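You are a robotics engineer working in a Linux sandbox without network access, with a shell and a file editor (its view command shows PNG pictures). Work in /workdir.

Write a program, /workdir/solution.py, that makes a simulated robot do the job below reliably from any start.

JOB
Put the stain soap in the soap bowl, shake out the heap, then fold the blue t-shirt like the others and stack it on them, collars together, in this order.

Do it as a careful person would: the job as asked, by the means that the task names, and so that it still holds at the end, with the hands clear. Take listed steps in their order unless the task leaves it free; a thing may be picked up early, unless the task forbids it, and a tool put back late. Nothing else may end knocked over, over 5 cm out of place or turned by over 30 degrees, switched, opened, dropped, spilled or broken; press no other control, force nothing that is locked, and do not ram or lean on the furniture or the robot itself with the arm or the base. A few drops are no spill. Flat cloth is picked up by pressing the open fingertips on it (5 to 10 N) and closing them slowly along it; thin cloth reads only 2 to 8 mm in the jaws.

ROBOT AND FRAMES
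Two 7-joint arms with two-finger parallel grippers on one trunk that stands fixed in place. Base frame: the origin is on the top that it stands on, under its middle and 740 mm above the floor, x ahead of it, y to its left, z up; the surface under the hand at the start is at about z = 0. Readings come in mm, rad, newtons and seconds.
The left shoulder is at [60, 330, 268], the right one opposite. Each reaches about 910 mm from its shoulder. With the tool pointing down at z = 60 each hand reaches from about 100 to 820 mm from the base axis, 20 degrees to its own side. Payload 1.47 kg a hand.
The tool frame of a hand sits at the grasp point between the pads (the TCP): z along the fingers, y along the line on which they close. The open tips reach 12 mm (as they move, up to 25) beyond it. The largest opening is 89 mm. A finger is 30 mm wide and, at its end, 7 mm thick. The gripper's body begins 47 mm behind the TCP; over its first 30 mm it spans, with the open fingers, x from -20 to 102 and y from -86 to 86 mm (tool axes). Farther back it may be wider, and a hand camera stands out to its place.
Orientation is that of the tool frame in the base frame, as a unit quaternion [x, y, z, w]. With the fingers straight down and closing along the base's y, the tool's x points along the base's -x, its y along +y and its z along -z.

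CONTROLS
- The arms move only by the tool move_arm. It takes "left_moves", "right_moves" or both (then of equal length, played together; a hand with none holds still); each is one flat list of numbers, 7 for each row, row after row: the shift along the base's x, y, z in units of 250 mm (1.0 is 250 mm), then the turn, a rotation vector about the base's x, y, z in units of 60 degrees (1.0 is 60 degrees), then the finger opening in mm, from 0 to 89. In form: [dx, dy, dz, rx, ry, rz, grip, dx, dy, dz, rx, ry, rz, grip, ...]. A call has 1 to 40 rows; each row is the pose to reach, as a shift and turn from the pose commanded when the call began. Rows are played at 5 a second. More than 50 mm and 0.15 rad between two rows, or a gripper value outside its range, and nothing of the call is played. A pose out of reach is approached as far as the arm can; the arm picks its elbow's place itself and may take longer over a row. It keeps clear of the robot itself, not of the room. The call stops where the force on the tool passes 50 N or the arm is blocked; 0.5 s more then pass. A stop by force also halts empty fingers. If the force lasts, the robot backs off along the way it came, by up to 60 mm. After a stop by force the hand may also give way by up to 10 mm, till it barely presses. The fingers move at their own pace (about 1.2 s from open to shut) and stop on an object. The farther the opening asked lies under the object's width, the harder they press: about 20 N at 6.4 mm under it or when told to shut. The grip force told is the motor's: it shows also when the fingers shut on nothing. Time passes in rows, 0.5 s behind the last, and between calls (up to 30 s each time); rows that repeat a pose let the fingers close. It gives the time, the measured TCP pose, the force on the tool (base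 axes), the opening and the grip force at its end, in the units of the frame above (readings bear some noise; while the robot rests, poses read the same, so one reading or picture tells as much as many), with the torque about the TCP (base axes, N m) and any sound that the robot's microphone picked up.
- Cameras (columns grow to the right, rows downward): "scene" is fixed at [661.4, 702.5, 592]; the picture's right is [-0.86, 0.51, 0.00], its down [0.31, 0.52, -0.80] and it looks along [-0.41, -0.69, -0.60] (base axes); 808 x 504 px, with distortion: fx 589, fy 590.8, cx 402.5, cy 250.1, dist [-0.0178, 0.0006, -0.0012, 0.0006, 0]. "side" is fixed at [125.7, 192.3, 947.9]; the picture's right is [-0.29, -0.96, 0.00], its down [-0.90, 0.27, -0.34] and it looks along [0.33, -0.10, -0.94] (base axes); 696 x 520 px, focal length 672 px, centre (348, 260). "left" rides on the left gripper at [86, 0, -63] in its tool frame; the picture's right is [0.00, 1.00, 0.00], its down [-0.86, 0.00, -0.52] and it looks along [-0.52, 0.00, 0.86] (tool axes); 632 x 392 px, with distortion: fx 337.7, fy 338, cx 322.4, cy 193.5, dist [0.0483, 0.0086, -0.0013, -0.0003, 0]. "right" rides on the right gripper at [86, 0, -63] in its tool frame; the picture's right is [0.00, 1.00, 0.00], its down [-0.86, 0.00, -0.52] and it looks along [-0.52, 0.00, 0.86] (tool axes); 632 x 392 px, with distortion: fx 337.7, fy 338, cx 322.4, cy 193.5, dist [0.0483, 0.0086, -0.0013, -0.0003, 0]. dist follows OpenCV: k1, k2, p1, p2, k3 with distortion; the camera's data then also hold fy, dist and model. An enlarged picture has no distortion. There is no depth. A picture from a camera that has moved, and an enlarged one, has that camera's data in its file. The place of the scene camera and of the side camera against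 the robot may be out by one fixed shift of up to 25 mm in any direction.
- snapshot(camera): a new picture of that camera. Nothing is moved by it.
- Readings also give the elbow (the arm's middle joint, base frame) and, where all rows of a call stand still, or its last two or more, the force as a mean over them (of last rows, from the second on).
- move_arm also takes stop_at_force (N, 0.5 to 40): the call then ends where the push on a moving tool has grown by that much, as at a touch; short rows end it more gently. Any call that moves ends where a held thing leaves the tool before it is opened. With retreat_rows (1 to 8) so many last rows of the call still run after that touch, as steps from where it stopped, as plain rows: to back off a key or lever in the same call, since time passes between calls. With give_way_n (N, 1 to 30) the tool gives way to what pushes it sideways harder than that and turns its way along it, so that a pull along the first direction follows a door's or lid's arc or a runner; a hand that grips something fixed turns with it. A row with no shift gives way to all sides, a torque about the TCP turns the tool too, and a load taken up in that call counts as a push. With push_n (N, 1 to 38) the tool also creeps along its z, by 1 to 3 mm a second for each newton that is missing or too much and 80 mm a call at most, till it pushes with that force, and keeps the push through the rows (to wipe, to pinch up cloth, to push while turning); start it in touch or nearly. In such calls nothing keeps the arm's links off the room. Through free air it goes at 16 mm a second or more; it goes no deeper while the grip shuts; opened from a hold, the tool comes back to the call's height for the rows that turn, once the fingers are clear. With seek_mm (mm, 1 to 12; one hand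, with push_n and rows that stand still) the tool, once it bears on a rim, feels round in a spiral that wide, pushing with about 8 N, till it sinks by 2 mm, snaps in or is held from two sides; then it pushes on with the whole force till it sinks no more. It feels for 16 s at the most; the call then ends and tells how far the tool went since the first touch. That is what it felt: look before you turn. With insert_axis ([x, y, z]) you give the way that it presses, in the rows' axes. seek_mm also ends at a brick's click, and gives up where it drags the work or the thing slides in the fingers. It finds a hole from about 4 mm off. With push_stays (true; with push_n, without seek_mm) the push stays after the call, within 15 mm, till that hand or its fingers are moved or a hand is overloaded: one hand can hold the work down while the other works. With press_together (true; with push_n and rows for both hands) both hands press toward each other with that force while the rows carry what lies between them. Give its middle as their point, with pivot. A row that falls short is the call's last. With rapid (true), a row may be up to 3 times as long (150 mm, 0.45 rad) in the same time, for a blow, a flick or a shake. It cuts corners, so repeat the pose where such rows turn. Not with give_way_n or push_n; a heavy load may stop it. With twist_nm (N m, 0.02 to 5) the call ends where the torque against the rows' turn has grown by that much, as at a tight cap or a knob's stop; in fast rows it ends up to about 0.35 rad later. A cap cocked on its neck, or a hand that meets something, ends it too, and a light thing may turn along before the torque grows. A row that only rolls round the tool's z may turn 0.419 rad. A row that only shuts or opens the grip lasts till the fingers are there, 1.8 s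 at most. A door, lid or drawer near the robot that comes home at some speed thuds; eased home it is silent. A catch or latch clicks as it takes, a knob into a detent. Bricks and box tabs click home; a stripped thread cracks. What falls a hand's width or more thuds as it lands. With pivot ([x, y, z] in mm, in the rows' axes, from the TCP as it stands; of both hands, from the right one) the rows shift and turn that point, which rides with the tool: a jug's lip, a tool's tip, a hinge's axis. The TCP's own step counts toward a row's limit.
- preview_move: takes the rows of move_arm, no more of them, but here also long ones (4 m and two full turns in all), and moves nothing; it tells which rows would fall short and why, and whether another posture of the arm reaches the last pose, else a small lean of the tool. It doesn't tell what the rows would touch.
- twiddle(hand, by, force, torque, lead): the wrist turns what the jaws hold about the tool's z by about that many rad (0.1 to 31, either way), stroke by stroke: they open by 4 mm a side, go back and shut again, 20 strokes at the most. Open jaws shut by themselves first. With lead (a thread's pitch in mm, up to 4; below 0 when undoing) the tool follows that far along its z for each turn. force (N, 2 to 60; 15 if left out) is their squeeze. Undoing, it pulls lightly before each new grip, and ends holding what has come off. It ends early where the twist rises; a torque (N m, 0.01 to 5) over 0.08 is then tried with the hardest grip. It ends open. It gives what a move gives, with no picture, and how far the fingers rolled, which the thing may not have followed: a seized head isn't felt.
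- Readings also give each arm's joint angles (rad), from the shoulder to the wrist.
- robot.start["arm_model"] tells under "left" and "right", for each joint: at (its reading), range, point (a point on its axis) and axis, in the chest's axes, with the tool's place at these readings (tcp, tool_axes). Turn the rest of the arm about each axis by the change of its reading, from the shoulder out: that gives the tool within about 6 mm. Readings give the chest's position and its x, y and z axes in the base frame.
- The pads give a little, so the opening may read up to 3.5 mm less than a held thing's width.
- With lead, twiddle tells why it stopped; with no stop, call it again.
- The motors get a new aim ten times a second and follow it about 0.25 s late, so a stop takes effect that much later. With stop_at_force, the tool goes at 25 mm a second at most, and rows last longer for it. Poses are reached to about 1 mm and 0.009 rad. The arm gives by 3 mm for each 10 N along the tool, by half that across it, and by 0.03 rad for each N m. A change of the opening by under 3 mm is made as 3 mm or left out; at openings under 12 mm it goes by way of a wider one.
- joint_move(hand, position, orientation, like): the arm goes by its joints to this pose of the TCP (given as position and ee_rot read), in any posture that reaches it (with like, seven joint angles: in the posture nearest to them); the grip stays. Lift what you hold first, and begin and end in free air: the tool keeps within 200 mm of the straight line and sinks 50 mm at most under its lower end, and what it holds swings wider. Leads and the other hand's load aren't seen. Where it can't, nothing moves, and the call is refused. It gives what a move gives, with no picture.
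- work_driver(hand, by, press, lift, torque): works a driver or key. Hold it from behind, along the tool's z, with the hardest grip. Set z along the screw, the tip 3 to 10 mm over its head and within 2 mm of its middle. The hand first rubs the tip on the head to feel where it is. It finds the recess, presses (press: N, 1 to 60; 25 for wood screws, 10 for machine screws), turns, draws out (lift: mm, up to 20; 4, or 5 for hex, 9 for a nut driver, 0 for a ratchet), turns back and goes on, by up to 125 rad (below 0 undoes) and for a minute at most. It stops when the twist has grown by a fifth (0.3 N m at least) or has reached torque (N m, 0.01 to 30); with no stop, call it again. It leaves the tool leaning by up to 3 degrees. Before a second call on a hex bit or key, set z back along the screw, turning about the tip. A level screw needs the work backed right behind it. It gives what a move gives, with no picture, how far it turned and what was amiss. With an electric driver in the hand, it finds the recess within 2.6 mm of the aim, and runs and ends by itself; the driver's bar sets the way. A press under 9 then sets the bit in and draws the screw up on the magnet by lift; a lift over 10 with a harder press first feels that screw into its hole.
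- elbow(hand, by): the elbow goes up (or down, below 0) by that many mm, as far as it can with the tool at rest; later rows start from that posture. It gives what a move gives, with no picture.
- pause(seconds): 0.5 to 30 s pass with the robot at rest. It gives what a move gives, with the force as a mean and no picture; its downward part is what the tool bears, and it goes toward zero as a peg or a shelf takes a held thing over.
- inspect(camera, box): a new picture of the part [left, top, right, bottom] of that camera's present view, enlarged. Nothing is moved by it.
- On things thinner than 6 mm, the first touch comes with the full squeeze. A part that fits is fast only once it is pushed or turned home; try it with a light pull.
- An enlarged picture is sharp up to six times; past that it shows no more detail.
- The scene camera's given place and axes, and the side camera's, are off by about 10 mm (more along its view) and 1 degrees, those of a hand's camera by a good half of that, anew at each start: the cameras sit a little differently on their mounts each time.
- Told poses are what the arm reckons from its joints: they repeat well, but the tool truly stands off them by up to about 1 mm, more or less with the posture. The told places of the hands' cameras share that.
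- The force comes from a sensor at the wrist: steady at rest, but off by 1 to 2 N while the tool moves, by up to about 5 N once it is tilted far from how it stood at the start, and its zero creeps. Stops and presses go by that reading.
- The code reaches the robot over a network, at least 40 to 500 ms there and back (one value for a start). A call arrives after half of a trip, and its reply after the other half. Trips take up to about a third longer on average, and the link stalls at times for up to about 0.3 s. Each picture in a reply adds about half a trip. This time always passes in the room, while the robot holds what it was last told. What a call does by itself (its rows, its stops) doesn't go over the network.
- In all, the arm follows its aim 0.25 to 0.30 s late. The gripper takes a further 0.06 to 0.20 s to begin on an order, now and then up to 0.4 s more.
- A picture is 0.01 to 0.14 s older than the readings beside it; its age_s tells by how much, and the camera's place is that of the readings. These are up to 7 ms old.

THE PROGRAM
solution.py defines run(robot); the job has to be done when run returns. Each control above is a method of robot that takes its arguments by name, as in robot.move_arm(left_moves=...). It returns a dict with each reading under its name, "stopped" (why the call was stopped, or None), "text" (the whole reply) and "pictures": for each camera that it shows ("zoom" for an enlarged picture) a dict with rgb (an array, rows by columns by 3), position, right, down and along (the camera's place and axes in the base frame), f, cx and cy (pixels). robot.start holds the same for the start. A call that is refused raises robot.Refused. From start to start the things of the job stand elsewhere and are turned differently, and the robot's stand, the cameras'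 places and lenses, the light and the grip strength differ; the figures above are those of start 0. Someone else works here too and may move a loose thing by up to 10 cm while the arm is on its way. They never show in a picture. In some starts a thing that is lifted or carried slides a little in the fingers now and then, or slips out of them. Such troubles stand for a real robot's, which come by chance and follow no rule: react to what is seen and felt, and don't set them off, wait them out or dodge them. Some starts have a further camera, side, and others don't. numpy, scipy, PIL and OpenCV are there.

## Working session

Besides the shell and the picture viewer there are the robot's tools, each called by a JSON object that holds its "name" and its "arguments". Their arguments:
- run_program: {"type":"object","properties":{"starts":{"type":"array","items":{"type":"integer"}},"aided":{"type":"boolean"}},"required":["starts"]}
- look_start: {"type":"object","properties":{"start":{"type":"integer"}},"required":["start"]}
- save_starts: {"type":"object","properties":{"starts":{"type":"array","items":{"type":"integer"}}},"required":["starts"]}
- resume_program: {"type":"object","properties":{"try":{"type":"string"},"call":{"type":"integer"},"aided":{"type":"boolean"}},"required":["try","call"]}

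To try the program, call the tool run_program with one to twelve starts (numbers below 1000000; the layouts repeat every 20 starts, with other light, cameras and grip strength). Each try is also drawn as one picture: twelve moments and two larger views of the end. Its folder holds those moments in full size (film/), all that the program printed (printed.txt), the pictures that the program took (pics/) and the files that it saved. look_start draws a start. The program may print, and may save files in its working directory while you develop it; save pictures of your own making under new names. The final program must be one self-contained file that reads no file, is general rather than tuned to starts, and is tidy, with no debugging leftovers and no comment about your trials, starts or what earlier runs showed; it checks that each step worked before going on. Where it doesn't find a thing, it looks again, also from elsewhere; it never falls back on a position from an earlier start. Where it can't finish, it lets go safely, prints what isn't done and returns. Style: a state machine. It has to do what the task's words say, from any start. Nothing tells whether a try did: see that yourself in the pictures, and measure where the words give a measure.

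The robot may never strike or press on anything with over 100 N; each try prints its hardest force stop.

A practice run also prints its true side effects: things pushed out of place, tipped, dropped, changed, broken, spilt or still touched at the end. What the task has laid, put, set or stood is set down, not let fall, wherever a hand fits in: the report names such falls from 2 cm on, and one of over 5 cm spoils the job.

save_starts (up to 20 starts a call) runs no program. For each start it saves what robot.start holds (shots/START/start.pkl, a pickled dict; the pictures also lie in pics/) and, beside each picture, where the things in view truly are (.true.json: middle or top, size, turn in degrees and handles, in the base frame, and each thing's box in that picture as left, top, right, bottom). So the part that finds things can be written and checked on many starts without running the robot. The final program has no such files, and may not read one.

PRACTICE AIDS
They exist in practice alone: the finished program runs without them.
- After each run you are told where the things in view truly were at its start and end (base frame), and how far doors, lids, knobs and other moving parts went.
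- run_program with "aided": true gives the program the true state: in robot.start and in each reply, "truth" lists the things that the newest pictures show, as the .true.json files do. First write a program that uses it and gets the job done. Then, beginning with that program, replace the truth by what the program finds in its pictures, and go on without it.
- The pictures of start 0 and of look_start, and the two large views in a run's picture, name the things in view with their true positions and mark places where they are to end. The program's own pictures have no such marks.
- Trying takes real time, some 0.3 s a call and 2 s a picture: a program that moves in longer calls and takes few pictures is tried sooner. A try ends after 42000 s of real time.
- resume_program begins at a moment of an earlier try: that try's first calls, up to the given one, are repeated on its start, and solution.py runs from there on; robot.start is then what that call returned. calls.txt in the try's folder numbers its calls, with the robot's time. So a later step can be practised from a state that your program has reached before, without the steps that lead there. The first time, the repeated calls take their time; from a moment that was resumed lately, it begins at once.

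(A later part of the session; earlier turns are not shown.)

```bash
cd /workdir && cat src/e_job.py
```

```text
# Half outlines, from the hands' end on, of the room needed by the flat shirt and by the shirt laid down by its sleeves.
FLAT = [(-30, 160), (0, 178), (250, 178), (280, 212), (365, 268), (450, 170), (490, 60)]
SHAKEN = [(-45, 225), (100, 215), (370, 185)]
HALF_WIDTH = 97.0


class Job:
    """The state machine. A state either looks and decides, or acts; it returns the next state, or None at the end."""
    MAX_STEPS, MAX_LIFTS, MAX_FOLDINGS = 90, 16, 3

    def __init__(self, robot):
        self.rig = Rig(robot)
        self.eyes, self.hands = Eyes(self.rig), Hands(self.rig)
        self.soap = self.bowl = self.pile = self.cloth = self.shirt_at = None
        self.spot = self.rough_spot = None          # where the shirt is to be folded, and where shaken out
        self.frame = self.shape = None              # the hem's place and heading; the box of the folded shirt
        self.soap_done = self.hem_used = self.stacked = False
        self.count = collections.Counter()

    def run(self):
        state = self.survey
        after_trouble = {self.shake_out: self.size_up, self.turn_round: self.size_up, self.lay_flat: self.size_up,
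                         self.fetch: self.size_up, self.fold_side: self.check_sides, self.fold_half: self.check_sides,
                         self.stack: self.check_packet}
        for _ in range(self.MAX_STEPS):
            try:
                state = state()
            except Trouble as trouble:
                print('Trouble in %s: %s' % (state.__name__, trouble))
                self.let_go()
                state = after_trouble.get(state, self.survey)
            if state is None:
                break
        self.let_go()
        for done, what in ((self.soap_done, 'the soap is not in its bowl'), (self.stacked, 'the blue shirt is not neatly on the pile')):
            if not done:
                print('Not done:', what)

    def attempt(self, name, limit):
        self.count[name] += 1
        return self.count[name] <= limit

    def let_go(self):
        """Sets down whatever the hands hold, a shirt that hangs from one hand on the free table, and takes them clear."""
        rig = self.rig
        holding = [h for h in HANDS if rig.grip[h] < 14 and rig.opening(h) > rig.grip[h] + .8]
        upright = lambda hand: tool(heading(rig.pose[hand][1].apply([1, 0, 0])))

        def bring_back():
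            if len(holding) == 1 and self.rough_spot and rig.pose[holding[0]][0][2] > 110:
                (hand,), self.shirt_at = holding, self.rough_spot.point(200, 0)
                rig.rest([OTHER[hand]])
                rig.move({hand: [(at(self.rough_spot.point(260, 0), rig.pose[hand][0][2]), rig.pose[hand][1]),
                                 (at(self.rough_spot.point(100, 0), 100), upright(hand))]})

        def lower():
            if holding and max(rig.pose[h][0][2] for h in holding) > 110:
                rig.move({h: [(at(rig.pose[h][0], 110), upright(h))] for h in holding})
            if holding and min(rig.pose[h][0][2] for h in holding) > 25:
                rig.move({h: [touching(rig.pose[h][0], 6, rig.pose[h][1])] for h in holding}, stop_at_force=4)

        def open_up():
            for hand in holding:
                rig.set_grip([hand], min(rig.opening(hand) + 16, 89))

        def rise():
            low = [h for h in HANDS if rig.pose[h][0][2] < 110]
            if low:
                rig.shift(low, np.array([0, 0, 120.0]))

        for step in (bring_back, lower, open_up, rise, rig.rest):
            try:
                step()
            except Trouble as trouble:
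                print('Trouble in letting go:', trouble)

    def survey(self):
        """Finds all the things from a round of views."""
        if not self.attempt('survey', 5):
            return None
        views, table = self.eyes.look_round(25 * (self.count['survey'] - 1)), self.eyes.table
        patch = Patch(table.centre, (table.length / 2, table.width / 2), 2.5, table.angle)
        blue = patch.blobs(sum(view.colours(patch, 20)['blue'].astype(int) for view in views) > 1, 8000)
        self.pile = find_pile(views, patch, table) or self.pile
        if not self.soap_done:
            self.bowl, self.soap = find_bowl(views, patch, table), find_soap(views, patch, table)
        if self.bowl is None or not self.soap or not self.pile or not blue:
            return self.survey
        self.shirt_at = patch.xy[blue[0]].mean(0)
        self.soap_done = norm(self.soap.centre - self.bowl) < 35 or self.soap_done
        return self.choose_spots if self.soap_done else self.put_soap

    def plan_soap(self):
        soap, bowl, heap = self.soap, self.bowl, self.shirt_at
        across = unit(heading(bowl - soap.centre) + 90)
        vias = [(soap.centre + bowl) / 2 + k * across for k in (0, 80, -80, 160, -160)]
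        via = min(vias, key=lambda p: max(220 - norm(p - heap), 0) + max(230 - p[0], 0) + max(self.eyes.table.outside(p) + 120, 0))
        passing = np.r_[np.linspace(soap.centre, via, 6)[1:], np.linspace(via, bowl, 6)]
        z = 110 if norm(passing - heap).min() > 170 else 185

        def options(hand, _):
            found = []
            for flip, (lean, cost), turn in itertools.product((0, 180), LEANS, (0, 45, -45, 90, -90, 135, -135)):
                first, middle, last = (tool(soap.angle + flip + k * turn, lean) for k in (0, .5, 1))
                grasp, inside = touching(soap.centre, 4, first), touching(bowl, 9, last)
                found.append(Option([backed(grasp, 185), grasp, (at(soap.centre, z), first), (at(via, z), middle),
                                     backed(inside, 155), inside], cost + abs(turn) / 90))
            return found

        return self.rig.assign([soap], options)

    def put_soap(self):
        if not self.attempt('soap', 6):
            return None
        rig, plan = self.rig, self.plan_soap()
        (hand, option), = plan.options.items()
        _, (_, turn), lift, via, _, (_, last) = option.path
        rig.approach(plan, 72)
        for close in (False, True):
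            seen = find_soap([self.eyes.shoot(hand)], Patch(self.soap.centre, 180, 1.5), self.eyes.table)
            if not seen or norm(seen.centre - self.soap.centre) > 12 or abs(wrap(seen.angle - self.soap.angle, 180)) > 14:
                rig.move({hand: [lift]})
                return self.check_soap
            if not close:
                self.soap = seen
                rig.move({hand: [backed(touching(seen.centre, 4, turn), 46)]}, step=40)
        grasp = touching(self.soap.centre, 4, turn)
        rig.move({hand: [grasp]}, stop_at_force=8)
        if rig.pose[hand][0][2] < grasp[0][2] + 10:
            rig.set_grip([hand], 10)
        try:
            if 18 < rig.opening(hand) < 55:
                rig.move({hand: [lift, via]})
                self.lower_soap(hand, last)
        except Trouble as trouble:
            print('Trouble in carrying the soap:', trouble)
        self.let_go()
        return self.check_soap

    def lower_soap(self, hand, turn):
        """Finds the bowl under the hand and sets the soap down in it; after an early touch it looks once more."""
        rig = self.rig
        for last_try in (False, True):
            rig.move({hand: [backed(touching(self.bowl, 9, turn), 155)]})
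            bowl = find_bowl([self.eyes.shoot(hand)], Patch(self.bowl, 200, 2.0), self.eyes.table)
            self.bowl = self.bowl if bowl is None else bowl
            inside = touching(self.bowl, 9, turn)
            rig.move({hand: [backed(inside, 40)]})
            rig.move({hand: [inside]}, stop_at_force=4)
            if last_try or rig.pose[hand][0][2] < inside[0][2] + 20:
                rig.set_grip([hand], min(rig.opening(hand) + 13, 89))
                return rig.move({hand: [backed(inside, 130)]})

    def check_soap(self):
        for place in (self.bowl, self.soap.centre):
            view, patch = self.eyes.above(place, 520), Patch(place, 400, 2.0)
            bowl, soap = find_bowl([view], patch, self.eyes.table), find_soap([view], patch, self.eyes.table)
            self.bowl = self.bowl if bowl is None else bowl
            if soap:
                self.soap, self.soap_done = soap, norm(soap.centre - self.bowl) < 35
                return self.choose_spots if self.soap_done else self.put_soap
        return self.survey

    def look(self, z=4.0, height=690.0):
        """Looks at the shirt from above, again from another place if it isn't seen whole; notes where the bowl is now."""
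        angle = self.frame.angle if self.frame else 0.0
        for turn in (0, 45, -45):
            view = self.eyes.above(self.shirt_at, height, angle + turn)
            self.cloth = Cloth(view, self.eyes.table, z)
            off, self.shirt_at = norm(self.cloth.centre - self.shirt_at), self.cloth.centre
            if self.cloth.whole and off < 150:
                break
            height = 690.0
        bowl = find_bowl([view], Patch(self.bowl, 220, 2.0), self.eyes.table)
        self.bowl = self.bowl if bowl is None else bowl
        return self.cloth

    def hazard(self, points):
        """The price of cloth at these points: off the table, or near the bowl, the pile or the robot's feet."""
        over = lambda x: np.maximum(x, 0).max(-1) ** 2 / 40
        return (over(self.eyes.table.outside(points) + 5) + 2 * over(BOWL_RADIUS + 40 - norm(points - self.bowl))
                + over(25 - self.pile.outside(points)) + over(130 - norm(points))
                + sum(over(160 - norm(points - arm.base)) for arm in self.rig.arms.values()))

    def flap_jobs(self, frame, side, hem, sleeve, half=(HALF_WIDTH, HALF_WIDTH)):
        """The pinches that take the hem's corner and the sleeve over a line along the body."""
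        out, jobs = side * frame.axes[1], []
        for point, beside, style, line in ((hem, -frame.axes[0], FLAP_HEM, half[0]), (sleeve, None, FLAP_SLEEVE, half[1])):
            pinch = self.hands.clear_of(style.pinch(point, out, beside))
            jobs.append((pinch, pinch[0] - (2 * ((pinch[0] - frame.centre) @ out - line) - style.loss) * out, style))
        return jobs

    @staticmethod
    def half_jobs(frame, length, shoulders):
        """The pinches that take both shoulders over to the hem."""
        jobs = []
        for side, shoulder in zip((1, -1), shoulders):
            pinch = HALF.pinch(shoulder, frame.axes[0], side * frame.axes[1])
            along, across = frame.local(pinch[0])
            jobs.append((pinch, frame.point(length - along + HALF.loss, across), HALF))
        return jobs

    def plan_hem_lay(self, body, turn_over, spot, cloth=None):
        """Takes the hem's corners, with the hands swapped if the shirt is to be turned over."""
        pinches = []
        for side in (1, -1):
            corner = body.point(0, side * body.width / 2)
            if cloth:
                missing = (cloth.corner(body, 0, side * body.width / 2) - corner) @ body.axes.T * [1, -side]
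                corner = corner + np.clip(missing - 2, 0, 20) * [1, -side] @ body.axes
            pinches.append(self.hands.clear_of(HEM_LAY.pinch(corner, -body.axes[0], side * body.axes[1])))
        return self.hands.plan_lay(pinches[::-1] if turn_over else pinches, spot, HEM_LAY, min(norm(pinches[0][0] - pinches[1][0]), 314))

    def best_place(self, half, angles, rehearse):
        """Where to lay the shirt: clear of everything, at an angle of low price, and with the steps from there in reach."""
        half = np.array(half, float)
        corners = np.r_[half, half[::-1] * [1, -1], half[:1]]
        outline = np.concatenate([np.linspace(a, b, 5) for a, b in zip(corners, corners[1:])])
        outline = np.r_[outline, outline[::2] * [1, .6], outline[::2] * [1, .2]]
        places = np.stack(np.meshgrid(np.arange(150, 620, 10.0), np.arange(-340, 340, 10.0)), -1).reshape(-1, 2)
        found = []
        for angle, price in angles.items():
            points = places[:, None] + outline @ [unit(angle), unit(angle + 90)]
            cost = self.hazard(points) + price + (norm(points.mean(1) - [420, 0]) / 90) ** 2
            for _ in range(3):
                best = cost.argmin()
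                found.append((cost[best], Box(places[best], angle, 0, HEM)))
                cost[norm(places - places[best]) < 45] = np.inf
        place, least = None, np.inf
        for cost, candidate in sorted(found, key=lambda f: f[0])[:24]:
            if cost + 10 < least:
                cost += rehearse(candidate, least - cost)
                place, least = (candidate, cost) if cost < least or not place else (place, least)
        return place

    def rehearse_folding(self, spot, budget):
        """What it would cost to lay and fold the shirt with its hem at the spot, as far as the budget goes."""
        hands, cost = self.hands, 0.0
        plans = [lambda: hands.plan_fold(self.half_jobs(spot, 480, [spot.point(455, side * HALF_WIDTH) for side in (1, -1)]))]
        plans += [lambda side=side: hands.plan_fold(self.flap_jobs(spot, side, spot.point(0, side * 176), spot.point(365, side * 255)))
                  for side in (1, -1)]
        plans += [lambda: self.plan_hem_lay(Box(spot.point(330, 0), spot.angle + 180, 0, HEM), True, spot)]
        for plan in plans:
            cost += plan().cost if cost < budget else 0
        return cost

    def rehearse_hem_lay(self, place, length, face_up):
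        """What it would cost to lay the shirt by its hem, once that length of it has been laid at the place by the other end."""
        return self.plan_hem_lay(Box(place.point(length, 0), place.angle + 180, 0, HEM), face_up, self.spot).cost

    def rehearse_shaking(self, place, _):
        pinches = [(place.point(200, side * 100), place.angle) for side in (1, -1)]
        return self.hands.plan_lay(pinches, place, HEAP).cost + self.rehearse_hem_lay(place, 340, True)

    def choose_spots(self):
        self.rig.obstacles = [(lambda xy: norm(xy - self.bowl) - BOWL_RADIUS, BOWL_HEIGHT), (lambda xy: self.pile.outside(xy), PILE_HEIGHT)]
        angles = range(-40, 101, 10)
        self.spot = self.best_place(FLAT, {a: (wrap(a - self.pile.angle) / 21) ** 2 for a in angles}, self.rehearse_folding)
        self.rough_spot = self.best_place(SHAKEN, {a: (a / 20) ** 2 for a in angles}, self.rehearse_shaking)
        return self.size_up

    def size_up(self):
        """Looks at how the shirt lies and picks the step that suits it."""
        cloth = self.look(height=690.0 if self.frame else 450.0)
        if self.pile.outside(cloth.centre) < 0:
            return self.check_stack
        body = cloth.body()
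        if body and not body.face_up and abs(wrap(body.angle - self.spot.angle)) < 35:
            neck, edges, slack = cloth.neck(body), cloth.edges(body, (60, 140, 220)), 5 * self.count['rough lay']
            if norm(neck - body.centre) > 470 - 2 * slack and (edges[1] + edges[-1]).min() > 340 - slack:
                self.frame = Box(body.centre, heading(neck - body.centre), norm(neck - body.centre), body.width)
                self.count['folding'] += 1
                self.count['flap'] = self.count['half'] = self.count['carry'] = self.count['rough lay'] = 0
                return self.fold_side
            self.count['rough lay'] = min(self.count['rough lay'] + 1, 3)
        return self.open_out

    def open_out(self):
        """Has the shirt lifted: by its hem if that shows, but not twice running, since that rolls the hem up."""
        if not self.attempt('lift', self.MAX_LIFTS):
            return None
        if not self.cloth.body():
            return self.shake_out
        return self.turn_round if self.hem_used else self.lay_flat

    def shake_out(self):
        """Lifts the shirt by two of its ends, or by the nearest points to them that are in reach; now and then by others."""
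        cloth, pairs, plans = self.cloth, [], []
        self.count['shake'] += 1
        for a, b in cloth.tips()[self.count['shake'] % 4 == 0:][:3]:
            near = [(tip, point) for tip, other in ((a, b), (b, a)) for point in cloth.beside(other, tip)[:4]]
            pairs += [(a, b)] + sorted(near, key=lambda pair: min(norm(pair[1] - a), norm(pair[1] - b)))
        for rank, pair in enumerate(pairs):
            if cheapest(plans).cost > 12 + 5 * rank:
                pinches = [cloth.pinch(tip) for tip in pair]
                plans += [self.hands.plan_lay(order, self.rough_spot, HEAP) for order in (pinches, pinches[::-1])]
        return self.lay(cheapest(plans), self.rough_spot) if cheapest(plans).cost < 2 * FEASIBLE else self.fetch

    def fetch(self):
        """Brings the shirt to the middle with one hand, from the pile or from where two hands don't reach it."""
        inner = self.cloth.points[self.cloth.depth(self.cloth.points) > min(25, self.cloth.field.max() - 3)]
        on_pile = self.pile.outside(inner) < -35
        inner = inner[on_pile if on_pile.any() else self.pile.outside(inner) > min(CLEAR, self.pile.outside(inner).max() - 3)]
        point = inner[norm(inner - self.rough_spot.point(150, 0)).argmin()]
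        plan = self.hands.plan_fetch(point, PILE_HEIGHT * on_pile.any(), self.rough_spot)
        if plan.cost > 2 * FEASIBLE or not self.attempt('fetch', 5):
            return None
        self.frame, self.shirt_at = self.rough_spot, self.rough_spot.point(250, 0)
        self.hands.carry_out(plan)
        return self.survey if on_pile.any() else self.size_up

    def turn_round(self):
        """Lifts the shirt by the end opposite its hem and lays it so that the hands can take the hem without crossing."""
        body = self.cloth.body()
        pinches = [SHOULDER.pinch(self.cloth.end(body, side * 140, 1), body.axes[0]) for side in (1, -1)]
        length = max(body.local(point)[0] for point, _ in pinches)

        def cost_and_plan(place, budget=np.inf):
            found = [(np.inf, cheapest([]))]
            for order, face_up in ((pinches, not body.face_up), (pinches[::-1], body.face_up)):
                after = self.rehearse_hem_lay(place, length, face_up)
                if after < min(budget, 2 * FEASIBLE):
                    plan = self.hands.plan_lay(order, place, SHOULDER, 280, min((length + 60) / 490, 1))
                    found.append((plan.cost + after, plan))
            return min(found, key=lambda pair: pair[0])

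        place = self.best_place([(-45, 225), (100, 225), (length + 30, 185)], {a: 0 for a in range(-105, 106, 15)},
                                lambda place, budget: cost_and_plan(place, budget)[0])
        plan = cost_and_plan(place)[1]
        return self.lay(plan, place) if plan.cost < 2 * FEASIBLE else self.shake_out

    def lay_flat(self):
        """Lays the shirt face down by its hem."""
        body = self.cloth.body()
        plan = self.plan_hem_lay(body, body.face_up, self.spot, self.cloth)
        return self.lay(plan, self.spot) if plan.cost < 1.5 * FEASIBLE else self.turn_round

    def lay(self, plan, place):
        self.frame, self.shirt_at, self.hem_used = place, place.point(220, 0), place is self.spot
        self.hands.lay(plan, place)
        return self.size_up

    def sides_out(self):
        """The cloth's reach to each side along the body, and for each side whether its hem and its sleeve are still out."""
        edges = self.cloth.edges(self.frame, np.linspace(25, self.frame.length - 60, 12))
        return edges, {side: (edges[side][0] > HALF_WIDTH + 35, edges[side][7:].max() > HALF_WIDTH + 45) for side in (1, -1)}

    def fold_side(self):
        """Folds in a side that is still out, with both hands at once where they can."""
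        frame, (edges, out) = self.frame, self.sides_out()
        side = 1 if any(out[1]) else -1
        other = edges[-side][[1, -2]] if not any(out[-side]) else np.full(2, HALF_WIDTH)
        jobs = self.flap_jobs(frame, side, frame.point(0, side * edges[side][0]), self.cloth.sleeve(frame, side),
                              HALF_WIDTH + np.clip((HALF_WIDTH - other) / 2, -6, 6))
        jobs = [job for job, needed in zip(jobs, out[side]) if needed]
        plan = self.hands.plan_fold(jobs)
        if plan.cost > 1.5 * FEASIBLE:
            plan = self.hands.plan_fold(jobs[-1:])
        if plan.cost > 1.5 * FEASIBLE:
            return self.open_out
        self.shirt_at = frame.point(frame.length / 2, 0)
        self.hands.carry_out(plan)
        return self.check_sides

    def excess(self, frame, lengths, widths, beyond):
        """Puts a box round the cloth; tells by how much it misses these sizes, or cloth sticks out farther than `beyond`."""
        box = self.shape = square_up(self.cloth.patch, self.cloth.mask, frame.angle)
        return max(lengths[0] - box.length, box.length - lengths[1], widths[0] - box.width, box.width - widths[1],
                   box.outside(self.cloth.outline).max() - beyond)

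    def last_folding(self):
        return self.count['folding'] >= self.MAX_FOLDINGS or self.count['lift'] > self.MAX_LIFTS - 3

    def good_enough(self, excess):
        """Whether to go on with a fold; when the tries run out, a nearly right one has to do."""
        return excess < 15 * self.last_folding()

    def check_sides(self):
        cloth, frame = self.look(6), self.frame
        if norm(cloth.neck(frame) - frame.point(frame.length, 0)) > 35:
            return self.size_up
        if np.any(list(self.sides_out()[1].values())):
            return self.fold_side if self.attempt('flap', 4) else self.open_out
        neat = self.good_enough(self.excess(frame, (450, 510), (165, 228), 22))
        return self.fold_half if neat and self.attempt('half', 3) else self.open_out

    def fold_half(self):
        cloth, strip = self.cloth, self.shape
        frame = Box(strip.point(-strip.length / 2, 0), strip.angle, 0, strip.width)
        length = frame.local(cloth.neck(frame))[0]
        plan = self.hands.plan_fold(self.half_jobs(frame, length, [cloth.corner(frame, length - 25, side * strip.width / 2) for side in (1, -1)]))
        if plan.cost > 1.5 * FEASIBLE:
            return self.open_out
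        self.hands.carry_out(plan)
        self.shirt_at = frame.point(length / 4, 0)
        return self.check_packet

    def packet_excess(self, frame):
        """How far the cloth is from a packet of the pile's size with half of the print in the middle of its far end."""
        excess = self.excess(frame, (216, 262), (188, 242), 15)
        along, across = self.shape.local(self.cloth.patch.xy[self.cloth.motif]).T
        return max(excess, 15 - along.min(), abs(across.mean()) - 25) if len(along) > 2500 else np.inf

    def check_packet(self):
        """Looks once more at the pile, and then at the folded shirt."""
        view = self.eyes.above(self.pile.centre, 520)
        self.pile = find_pile([view], Patch(self.pile.centre, 300, 2.0), self.eyes.table) or self.pile
        if self.pile.outside(self.look(14, 520).centre) < 0:
            return self.check_stack
        return self.stack if self.good_enough(self.packet_excess(self.frame)) and self.attempt('carry', 3) else self.size_up

    def stack(self):
        packet = self.shape
        plan = self.hands.plan_carry(packet, {side: self.cloth.end(packet, side * 74, -1) for side in (1, -1)}, self.pile)
        if plan.cost > 4 * FEASIBLE:
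            return None
        self.hands.carry_out(plan, pause=6)
        self.frame, self.shirt_at = self.pile, self.pile.centre
        return self.check_stack

    def check_stack(self):
        """Measures the shirt against the pile; takes it off again for another folding if it doesn't fit."""
        self.look(PILE_HEIGHT + 14, 520)
        if self.packet_excess(self.pile) < 0:
            corners = lambda box: np.array([box.point(a * box.length / 2, b * box.width / 2) for a in (1, -1) for b in (1, -1)])
            self.stacked = abs(self.pile.local(corners(self.shape)) - self.pile.local(corners(self.pile))).max() < 26
        return None if self.stacked or self.last_folding() else self.fetch


def run(robot):
    Job(robot).run()
```

```bash
cd /workdir && cat src/b_sight.py src/c_cloth.py
```

```text
class Patch:
    """A top-down raster of a level plane; rows run along `angle`, columns to its left."""

    def __init__(self, centre, half, step, angle=0.0):
        self.step, self.axes = step, np.array([unit(angle), unit(angle + 90)])
        half = np.broadcast_to(half, 2)
        self.shape = tuple(int(2 * h / step) + 1 for h in half)
        self.corner = np.array(centre[:2], float) - half @ self.axes
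        self.xy = self.world(np.moveaxis(np.indices(self.shape), 0, -1))

    def world(self, cells):
        return self.corner + self.step * np.asarray(cells, float) @ self.axes

    def read(self, image, xy):
        """The image's values at base-frame points."""
        cells = np.moveaxis((xy - self.corner) @ self.axes.T / self.step, -1, 0)
        return ndimage.map_coordinates(image.astype(np.float32), cells, order=1, mode='nearest')

    def disc(self, radius):
        size = 2 * int(round(radius / self.step)) + 1
        return cv2.getStructuringElement(cv2.MORPH_ELLIPSE, (size, size))

    def morph(self, mask, operation, radius):
        return cv2.morphologyEx(mask.astype(np.uint8), operation, self.disc(radius)) > 0

    def depth(self, mask):
        """Distance from the mask's border in mm: positive inside, negative outside."""
        inner, outer = (cv2.distanceTransform(m.astype(np.uint8), cv2.DIST_L2, 0) for m in (mask, ~mask))
        return np.where(mask, inner - .5, .5 - outer) * self.step

    def blobs(self, mask, least):
        """The connected parts of the mask with at least that area, largest first."""
        count, labels, stats, _ = cv2.connectedComponentsWithStats(mask.astype(np.uint8))
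        areas = stats[:, cv2.CC_STAT_AREA] * self.step ** 2
        return [labels == k for k in sorted(range(1, count), key=lambda k: -areas[k]) if areas[k] >= least]

    def area(self, mask):
        return mask.sum() * self.step ** 2

    def outline(self, mask):
        contours = cv2.findContours(mask.astype(np.uint8), cv2.RETR_EXTERNAL, cv2.CHAIN_APPROX_NONE)[0]
        return self.world(max(contours, key=len)[:, 0, ::-1])

    def hull(self, mask):
        filled = np.zeros(self.shape, np.uint8)
        return cv2.fillConvexPoly(filled, cv2.convexHull(cv2.findNonZero(mask.astype(np.uint8))), 1) > 0


class Box:
    """A rectangle on the table: its length lies along the heading `angle`."""

    def __init__(self, centre, angle, length, width):
        self.centre, self.angle, self.length, self.width = np.array(centre, float), angle, length, width
        self.axes = np.array([unit(angle), unit(angle + 90)])

    @classmethod
    def around(cls, points):
        centre, (a, b), angle = cv2.minAreaRect(points.astype(np.float32))
        return cls(centre, angle, a, b) if a > b else cls(centre, angle + 90, b, a)

    def point(self, along, across):
        return self.centre + np.array([along, across]) @ self.axes

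    def local(self, xy):
        return (xy - self.centre) @ self.axes.T

    def outside(self, xy):
        """Distance of points from the rectangle, negative inside."""
        over = abs(self.local(xy)) - [self.length / 2, self.width / 2]
        return norm(np.maximum(over, 0)) + np.minimum(over.max(-1), 0)


class View:
    """A picture of a hand camera. Its colours are read as log ratios against the table's green."""

    def __init__(self, hand, picture, opening):
        self.hand, self.rgb = hand, np.ascontiguousarray(picture['rgb'])
        self.lens = np.array([[picture['f'], 0, picture['cx']], [0, picture.get('fy', picture['f']), picture['cy']], [0, 0, 1]])
        self.dist = np.array(picture.get('dist', [0] * 5), float)
        self.told = np.array([picture[k] for k in ('right', 'down', 'along')]).T, np.array(picture['position'])
        self.frame, self.position = self.told
        red, green, blue = np.moveaxis(np.log(cv2.GaussianBlur(self.rgb.astype(np.float32), (0, 0), .7) + 6), -1, 0)
        self.tones = np.dstack([green, red - green, blue - green])
        self.clear = np.ones(self.rgb.shape[:2], np.uint8)
        for side in (1, -1):
            finger = np.array([(x, side * y, z) for z, thick, wide in ((33 - opening / 7, 12, 10), (-35, 25, 22))
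                               for x in (-wide, wide) for y in (opening / 2 - 4, opening / 2 + thick)]) - [86, 0, -63]
            pixels = self.pixels(finger @ np.array([[0, 1, 0], [-.86, 0, -.52], [-.52, 0, .86]]).T)
            cv2.fillConvexPoly(self.clear, cv2.convexHull(pixels.astype(np.int32)), 0)

    def pixels(self, local):
        depth = np.maximum(local[..., 2], 1e-3)
        x, y = np.clip(local[..., 0] / depth, -3, 3), np.clip(local[..., 1] / depth, -3, 3)
        k1, k2, p1, p2, k3 = self.dist
        r2 = np.minimum(x * x + y * y, 1.5)
        gain = 1 + k1 * r2 + k2 * r2 ** 2 + k3 * r2 ** 3
        bent = np.stack([x * gain + 2 * p1 * x * y + p2 * (r2 + 2 * x * x), y * gain + p1 * (r2 + 2 * y * y) + 2 * p2 * x * y], -1)
        return (bent * np.diag(self.lens)[:2] + self.lens[:2, 2]).astype(np.float32)

    def rays(self, pixels):
        flat = cv2.undistortPoints(np.array(pixels, float).reshape(-1, 1, 2), self.lens, self.dist)[:, 0]
        rays = np.c_[flat, np.ones(len(flat))]
        return rays / norm(rays)[:, None]

    def mount(self, error):
        """Corrects the told camera pose by a turn and a shift in the camera's own axes."""
        frame, position = self.told
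        self.frame, self.position = frame @ Rot.from_rotvec(error[:3]).as_matrix(), position + frame @ error[3:]

    def onto(self, patch, z, image):
        pixels = self.pixels((np.dstack([patch.xy, np.full(patch.shape, z)]) - self.position) @ self.frame)
        return cv2.remap(image, pixels, None, cv2.INTER_LINEAR)

    def table_tones(self):
        patch = Patch((380, 0), (260, 380), 8)
        tones = self.onto(patch, 0, self.tones)[self.onto(patch, 0, self.clear) > 0]
        return tones[(tones[:, 1] < .12) & (tones[:, 1] > -.24) & (tones[:, 2] < -.04) & (tones[:, 2] > -.42)]

    def balance(self, green):
        """Takes the camera's cast and this picture's exposure out of the tones."""
        tones = self.table_tones()
        level = tones[norm(tones[:, 1:] - green[1:]) < .06, 0]
        self.tones = self.tones - np.float32([np.median(level) if len(level) > 40 else green[0], *green[1:]])

    def colours(self, patch, z):
        """Masks of the colours of the job's things on the plane at height z."""
        seen = self.onto(patch, z, self.clear) > 0
        light, red, blue = np.moveaxis(self.onto(patch, z, self.tones), -1, 0)
        masks = dict(green=(np.hypot(red + .02, blue - .02) < .11) & (abs(light) < .6),
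                     blue=(blue - .6 * red > .25) & (red < .04) & (blue > .12),
                     red=(red > .45) & (blue > -.14),
                     yellow=(light > .15) & (blue - .5 * red < -.17) & (red < .33),
                     white=(light > .27) & (blue > .02) & (red > -.08) & (red < .3), seen=seen)
        return {name: mask & seen for name, mask in masks.items()}


def mount_errors(views):
    """How each hand camera sits on its mount, from features that several pictures share."""
    sift, features, matches = cv2.SIFT_create(1500, contrastThreshold=.004), [], []
    for view in views:
        keys, looks = sift.detectAndCompute(cv2.cvtColor(view.rgb, cv2.COLOR_RGB2GRAY), view.clear)
        pixels = np.array([k.pt for k in keys])
        plain = cv2.erode((norm(view.tones[..., 1:]) < .13).astype(np.uint8), np.ones((9, 9)))
        features.append((view.rays(pixels), np.sqrt(looks / looks.sum(1, keepdims=True)), plain[tuple(pixels.T[::-1].astype(int))] > 0))
    for i, j in itertools.combinations(range(len(views)), 2):
        alike = features[i][1] @ features[j][1].T
        best, (second, first) = alike.argmax(1), np.sort(alike, 1)[:, -2:].T
        for a in np.flatnonzero((1 - first < .7 * (1 - second)) & (alike.argmax(0)[best] == np.arange(len(best)))):
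            matches.append([i, j, *features[i][0][a], *features[j][0][best[a]], features[i][2][a] & features[j][2][best[a]]])
    matches = np.array(matches).reshape(-1, 9)
    frames, positions = (np.array([view.told[k] for view in views]) for k in (0, 1))
    which, spread = [HANDS.index(view.hand) for view in views], np.repeat([.01, 5.0], 3)

    def meet(x):
        errors = (x.reshape(2, 6) * spread)[which]
        frame, position = frames @ Rot.from_rotvec(errors[:, :3]).as_matrix(), positions + (frames @ errors[:, 3:, None])[..., 0]
        i, j = matches[:, :2].T.astype(int)
        a, b = (frame[i] @ matches[:, 2:5, None])[..., 0], (frame[j] @ matches[:, 5:8, None])[..., 0]
        across, base = np.cross(a, b), position[j] - position[i]
        sine = np.maximum(norm(across), 1e-6)
        reach = (np.cross(base, b) * across).sum(1) / sine ** 2
        return (base * across).sum(1) / sine, position[i, 2] + reach * a[:, 2], sine

    def misfit(x):
        miss, height, sine = meet(x)
        return np.r_[miss, (height * sine)[matches[:, 8] > 0], 1.5 * x]

    x = np.zeros(12)
    miss, height, sine = meet(x)
    matches = matches[(abs(miss) < 30) & (height > -60) & (height < 160) & (sine > .12)]
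    for scale in (4, 1.5):
        x = least_squares(misfit, x, loss='cauchy', f_scale=scale).x
    return dict(zip(HANDS, x.reshape(2, 6) * spread))


def find_table(views):
    patch = Patch((500, 0), (900, 1300), 8)
    green = sum(patch.morph(view.colours(patch, 0)['green'], cv2.MORPH_OPEN, 16) for view in views) > 0
    table = Box.around(patch.outline(patch.blobs(green, 0)[0]))
    return Box(table.centre, table.angle, table.length + 20, table.width + 20)


def sightings(views, patch, z, colour, least, table):
    """Blobs of a colour on the table that a view shows whole, each with how steeply it is seen."""
    for view in views:
        colours = view.colours(patch, z)
        hidden = patch.morph(~colours['seen'], cv2.MORPH_DILATE, 6)
        for blob in patch.blobs(patch.morph(colours[colour], cv2.MORPH_OPEN, 4), least):
            centre = patch.xy[blob].mean(0)
            if table.outside(centre) < -20 and not (blob & hidden).any():
                yield blob, colours, norm(centre - view.position[:2]) / view.position[2] + view.position[2] / 2000


def find_bowl(views, patch, table):
    """The centre of the round white rim, or None."""
    found = []
    for blob, _, slant in sightings(views, patch, BOWL_HEIGHT, 'white', 4000, table):
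        centre, radius = cv2.minEnclosingCircle(patch.outline(blob).astype(np.float32))
        if abs(radius - BOWL_RADIUS) < 7 and patch.area(patch.hull(blob)) > .88 * np.pi * radius ** 2:
            found.append((slant, centre))
    return np.array(min(found)[1]) if found else None


def find_soap(views, patch, table):
    found = []
    for blob, _, slant in sightings(views, patch, SOAP[2] / 2, 'yellow', 900, table):
        box = Box.around(patch.outline(blob))
        if .6 * SOAP[0] < box.length < 1.5 * SOAP[0] and .8 * SOAP[2] < box.width < 1.6 * SOAP[1]:
            found.append((slant, box))
    return min(found, key=lambda f: f[0])[1] if found else None


def square_up(patch, mask, angle):
    """The rectangle along the middle parts of a roughly rectangular mask's four sides."""
    outline, centre = patch.outline(mask), patch.xy[mask].mean(0)
    for _ in range(3):
        axes = np.array([unit(angle), unit(angle + 90)])
        local, half = (outline - centre) @ axes.T, 2 * abs((patch.xy[mask] - centre) @ axes.T).mean(0)
        sides, tilts = {}, []
        for k, sign in itertools.product((0, 1), (1, -1)):
            side = local[(sign * local[:, k] > 0) & (abs(local[:, 1 - k]) < .75 * half[1 - k])]
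            if len(side) < 10:
                raise Trouble('the cloth has no four sides')
            sides[k, sign] = np.median(side[:, k]) + sign * patch.step / 2
            tilts.append((2 * k - 1) * np.degrees(np.arctan(np.polyfit(side[:, 1 - k], side[:, k], 1)[0])))
        centre = centre + np.array([sides[k, 1] + sides[k, -1] for k in (0, 1)]) / 2 @ axes
        angle += np.mean(tilts)
    return Box(centre, angle, *(sides[k, 1] - sides[k, -1] for k in (0, 1)))


def find_pile(views, patch, table):
    """The top shirt of the pile, its length heading from the collar to the end that shows the print."""
    found = []
    for blob, colours, slant in sightings(views, patch, PILE_HEIGHT - 6, 'red', 20000, table):
        shirt = patch.hull(blob)
        box, motif = Box.around(patch.outline(shirt)), colours['white'] & shirt
        if 150 < box.width and box.length < 300 and patch.area(motif) > 1000:
            toward = heading(patch.xy[motif].mean(0) - box.centre)
            found.append((slant, square_up(patch, shirt, toward + wrap(box.angle - toward, 90))))
    return min(found, key=lambda f: f[0])[1] if found else None


class Eyes:
    """Takes pictures with the hand cameras, once these are calibrated on a round of views."""
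    ROUND = (((380, 330, 560), 0, 31), ((400, 20, 560), -70, 31), ((480, 330, 420), 55, 31), ((480, 200, 480), 0, 58))

    def __init__(self, rig):
        self.rig, self.green, self.errors, self.table = rig, None, None, None

    def shoot(self, hand):
        view = View(hand, self.rig.robot.snapshot(camera=hand)['pictures'][hand], self.rig.opening(hand))
        if self.errors:
            view.balance(self.green[hand])
            view.mount(self.errors[hand])
        return view

    def look_round(self, offset=0.0):
        """Views of the whole table from both hands; the first round also calibrates the cameras."""
        views = [] if self.errors else [self.shoot(hand) for hand in HANDS]
        self.rig.rest()
        for hand in HANDS:
            if self.rig.grip[hand] < 85:
                self.rig.set_grip([hand], 89)
            for (x, y, z), camera, lean in self.ROUND:
                self.rig.jump(hand, (np.array([x - offset, y * SIDE[hand], z], float), tool(camera * SIDE[hand], lean)))
                views.append(self.shoot(hand))
            self.rig.rest([hand])
        if not self.errors:
            self.green = {h: np.median(np.concatenate([v.table_tones() for v in views if v.hand == h]), 0) for h in HANDS}
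            for view in views:
                view.balance(self.green[view.hand])
            self.errors = mount_errors(views)
            for view in views:
                view.mount(self.errors[view.hand])
            self.table = find_table(views)
        return views

    def above(self, xy, height=690.0, angle=0.0):
        """A view from as straight above the point as a hand gets, the picture's top toward `angle` if it can."""
        def options(hand, _):
            out, found = xy - self.rig.arms[hand].base, []
            for back, lower, turn in itertools.product((0, 100, 200, 300), (0, 70), (0, 30, -30, 60, -60, 90, -90)):
                if back and turn:
                    continue
                pose = tool(heading(out) if back else angle + turn, 31 + np.degrees(np.arctan2(back, height - lower)))
                camera = at(xy - back * out / norm(out), height - lower)
                found.append(Option([(camera - pose.apply([86, 0, -63 - TIP]), pose)],
                                    back / 15 + lower / 20 + abs(turn) / 20 + norm(out) / 150))
            return found

        plan = self.rig.assign([xy], options)
        self.rig.approach(plan, 89)
        return self.shoot(plan.hands[0])


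class Cloth:
    """The blue shirt as one view shows it: its silhouette, outline and print."""

    def __init__(self, view, table, z=4.0):
        wide = Patch(view.position, (520, 640), 4.0)
        blobs = wide.blobs(wide.morph(view.colours(wide, z)['blue'], cv2.MORPH_OPEN, 4), 1500)
        points = [wide.xy[b] for b in blobs if table.outside(wide.xy[b].mean(0)) < 0]
        if not points:
            raise Trouble('the blue shirt is not in view')
        low, high = np.concatenate(points).min(0), np.concatenate(points).max(0)
        self.patch = patch = Patch((low + high) / 2, (high - low) / 2 + 50, 1.0)
        colours = view.colours(patch, z)
        blue = np.any(patch.blobs(cv2.GaussianBlur(colours['blue'].astype(np.float32), (0, 0), 1.5) > .5, 800), 0)
        inside, near = patch.depth(patch.hull(blue)), patch.depth(blue)
        self.motif = np.zeros(patch.shape, bool)
        for mark in patch.blobs(colours['white'], 60):
            self.motif |= mark & (inside > -3) & ((inside[mark] > 2).mean() > .6 and near[mark].max() > -7)
        joined = patch.morph(blue | self.motif, cv2.MORPH_CLOSE, 4) & patch.morph(self.motif, cv2.MORPH_DILATE, 8)
        self.mask = ndimage.binary_fill_holes(patch.blobs(blue | joined, 0)[0])
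        self.motif &= self.mask
        self.whole = not (patch.morph(~colours['seen'], cv2.MORPH_DILATE, 4) & self.mask).any()
        self.field = patch.depth(self.mask)
        self.outline, self.points = patch.outline(self.mask), patch.xy[self.mask]
        self.centre, self.area = self.points.mean(0), patch.area(self.mask)

    def depth(self, xy):
        return self.patch.read(self.field, xy)

    def pinch(self, tip):
        """The point and closing heading that take a tip of the outline with the least cloth under the open fingers."""
        point = tip - 4 * unit(heading(tip - self.points[norm(self.points - tip) < 30].mean(0)))
        fingers = np.array([(side * 26, across) for side in (1, -1) for across in (-12, 0, 12)])
        under = lambda angle: (np.maximum(self.depth(point + fingers @ [unit(angle), unit(angle + 90)]) + 5, 0) ** 2).sum()
        return point, min(range(0, 180, 5), key=under)

    def tips(self):
        """Pairs of points that stick out of the shirt's bulk, as cuffs and corners do; the likeliest pair first."""
        patch, tips = self.patch, []
        beyond = -patch.depth(self.field > 24) - 24
        for tip in patch.blobs(self.mask & (beyond > 3), 8)[:7]:
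            points = patch.xy[tip & (beyond > beyond[tip].max() - 2)]
            tips.append((points.mean(0), patch.area(tip)))
        worth = lambda a, b: min(norm(a[0] - b[0]), 450) ** 1.2 * np.sqrt(min(a[1], 150) * min(b[1], 150))
        return [(a[0], b[0]) for a, b in sorted(itertools.combinations(tips, 2), key=lambda pair: -worth(*pair))]

    def beside(self, tip, other):
        """Points of the outline near a tip, by falling distance from the other tip."""
        found = [tip]
        for point in self.outline[np.argsort(-norm(self.outline - other))]:
            if norm(point - tip) < 150 and norm(point - other) > 160 and norm(np.array(found) - point).min() > 35:
                found.append(point)
        return found[1:]

    def farthest(self, direction, among):
        """The outline's farthest point in a direction, among some of its points."""
        points = self.outline[among] if np.any(among) else self.outline
        reach = points @ direction
        return points[reach > reach.max() - 2].mean(0)

    def body(self):
        """The hem with both side seams, as a Box centred on the hem and heading for the collar; or None."""
        hem = [(0, y) for y in np.linspace(-.8, .8, 11)]
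        marks = np.array(hem + [(x, side) for side in (1, -1) for x in np.linspace(40, 180, 8)])

        def misfit(x):
            depth = self.depth(x[:2] + (marks * [1, x[3] / 2]) @ [unit(x[2]), unit(x[2] + 90)])
            return np.r_[np.where(marks[:, 0] > 110, np.minimum(depth, 6), depth), (x[3] - HEM) / 8]

        corners = cv2.approxPolyDP(cv2.convexHull(self.outline.astype(np.float32)), 4, True)[:, 0].astype(float)
        guesses = []
        for a, b in itertools.permutations(corners, 2):
            angle = heading(a - b) - 90
            if 270 < norm(a - b) < 390 and (self.centre - a) @ unit(angle) > 80:
                guesses.append(np.r_[(a + b) / 2, angle, HEM])
        fits = [least_squares(misfit, x, loss='soft_l1', f_scale=4, x_scale=[4, 4, 1, 4], max_nfev=30).x
                for x in sorted(guesses, key=lambda x: abs(misfit(x)).mean())[:4]]
        for x in sorted(fits, key=lambda x: abs(misfit(x)).mean())[:1]:
            body = Box(x[:2], x[2], 0, x[3])
            body.misfit = abs(misfit(x)).mean()
            along, across = body.local(self.patch.xy[self.motif]).T
            body.face_up = (along < 270).sum() > 300
            if body.misfit < 4.5 and abs(x[3] - HEM) < 35 and ((along < 150) | (abs(across) > 100)).sum() < 400:
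                return body
        return None

    def corner(self, frame, along, across, reach=70):
        """The outline's corner near the frame's point (along, across), with `along` 0 at the hem."""
        outward = np.array([-1 if along < 100 else 1, np.sign(across)]) @ frame.axes / np.sqrt(2)
        return self.farthest(outward, norm(self.outline - frame.point(along, across)) < reach)

    def end(self, frame, across, way):
        """Where the cloth ends on a line along the frame, ahead (way 1) or behind (way -1)."""
        among = abs(frame.local(self.outline)[:, 1] - across) < 10
        return frame.point(frame.local(self.farthest(way * frame.axes[0], among))[0], across)

    def neck(self, frame):
        """The middle between the collar's two points."""
        local = frame.local(self.outline)
        return np.mean([self.farthest(frame.axes[0], abs(local[:, 1] - 60 * side) < 35) for side in (1, -1)], 0)

    def sleeve(self, frame, side):
        local = frame.local(self.outline)
        return self.farthest(np.array([.3, side]) @ frame.axes, local[:, 0] > 290)

    def edges(self, frame, stations):
        """How far the cloth reaches to the left and to the right of the frame's axis at each station."""
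        local = frame.local(self.points)
        rows = [local[abs(local[:, 0] - x) < 6, 1] for x in stations]
        return {side: np.array([(side * row).max(initial=0) + 1 for row in rows]) for side in (1, -1)}
```

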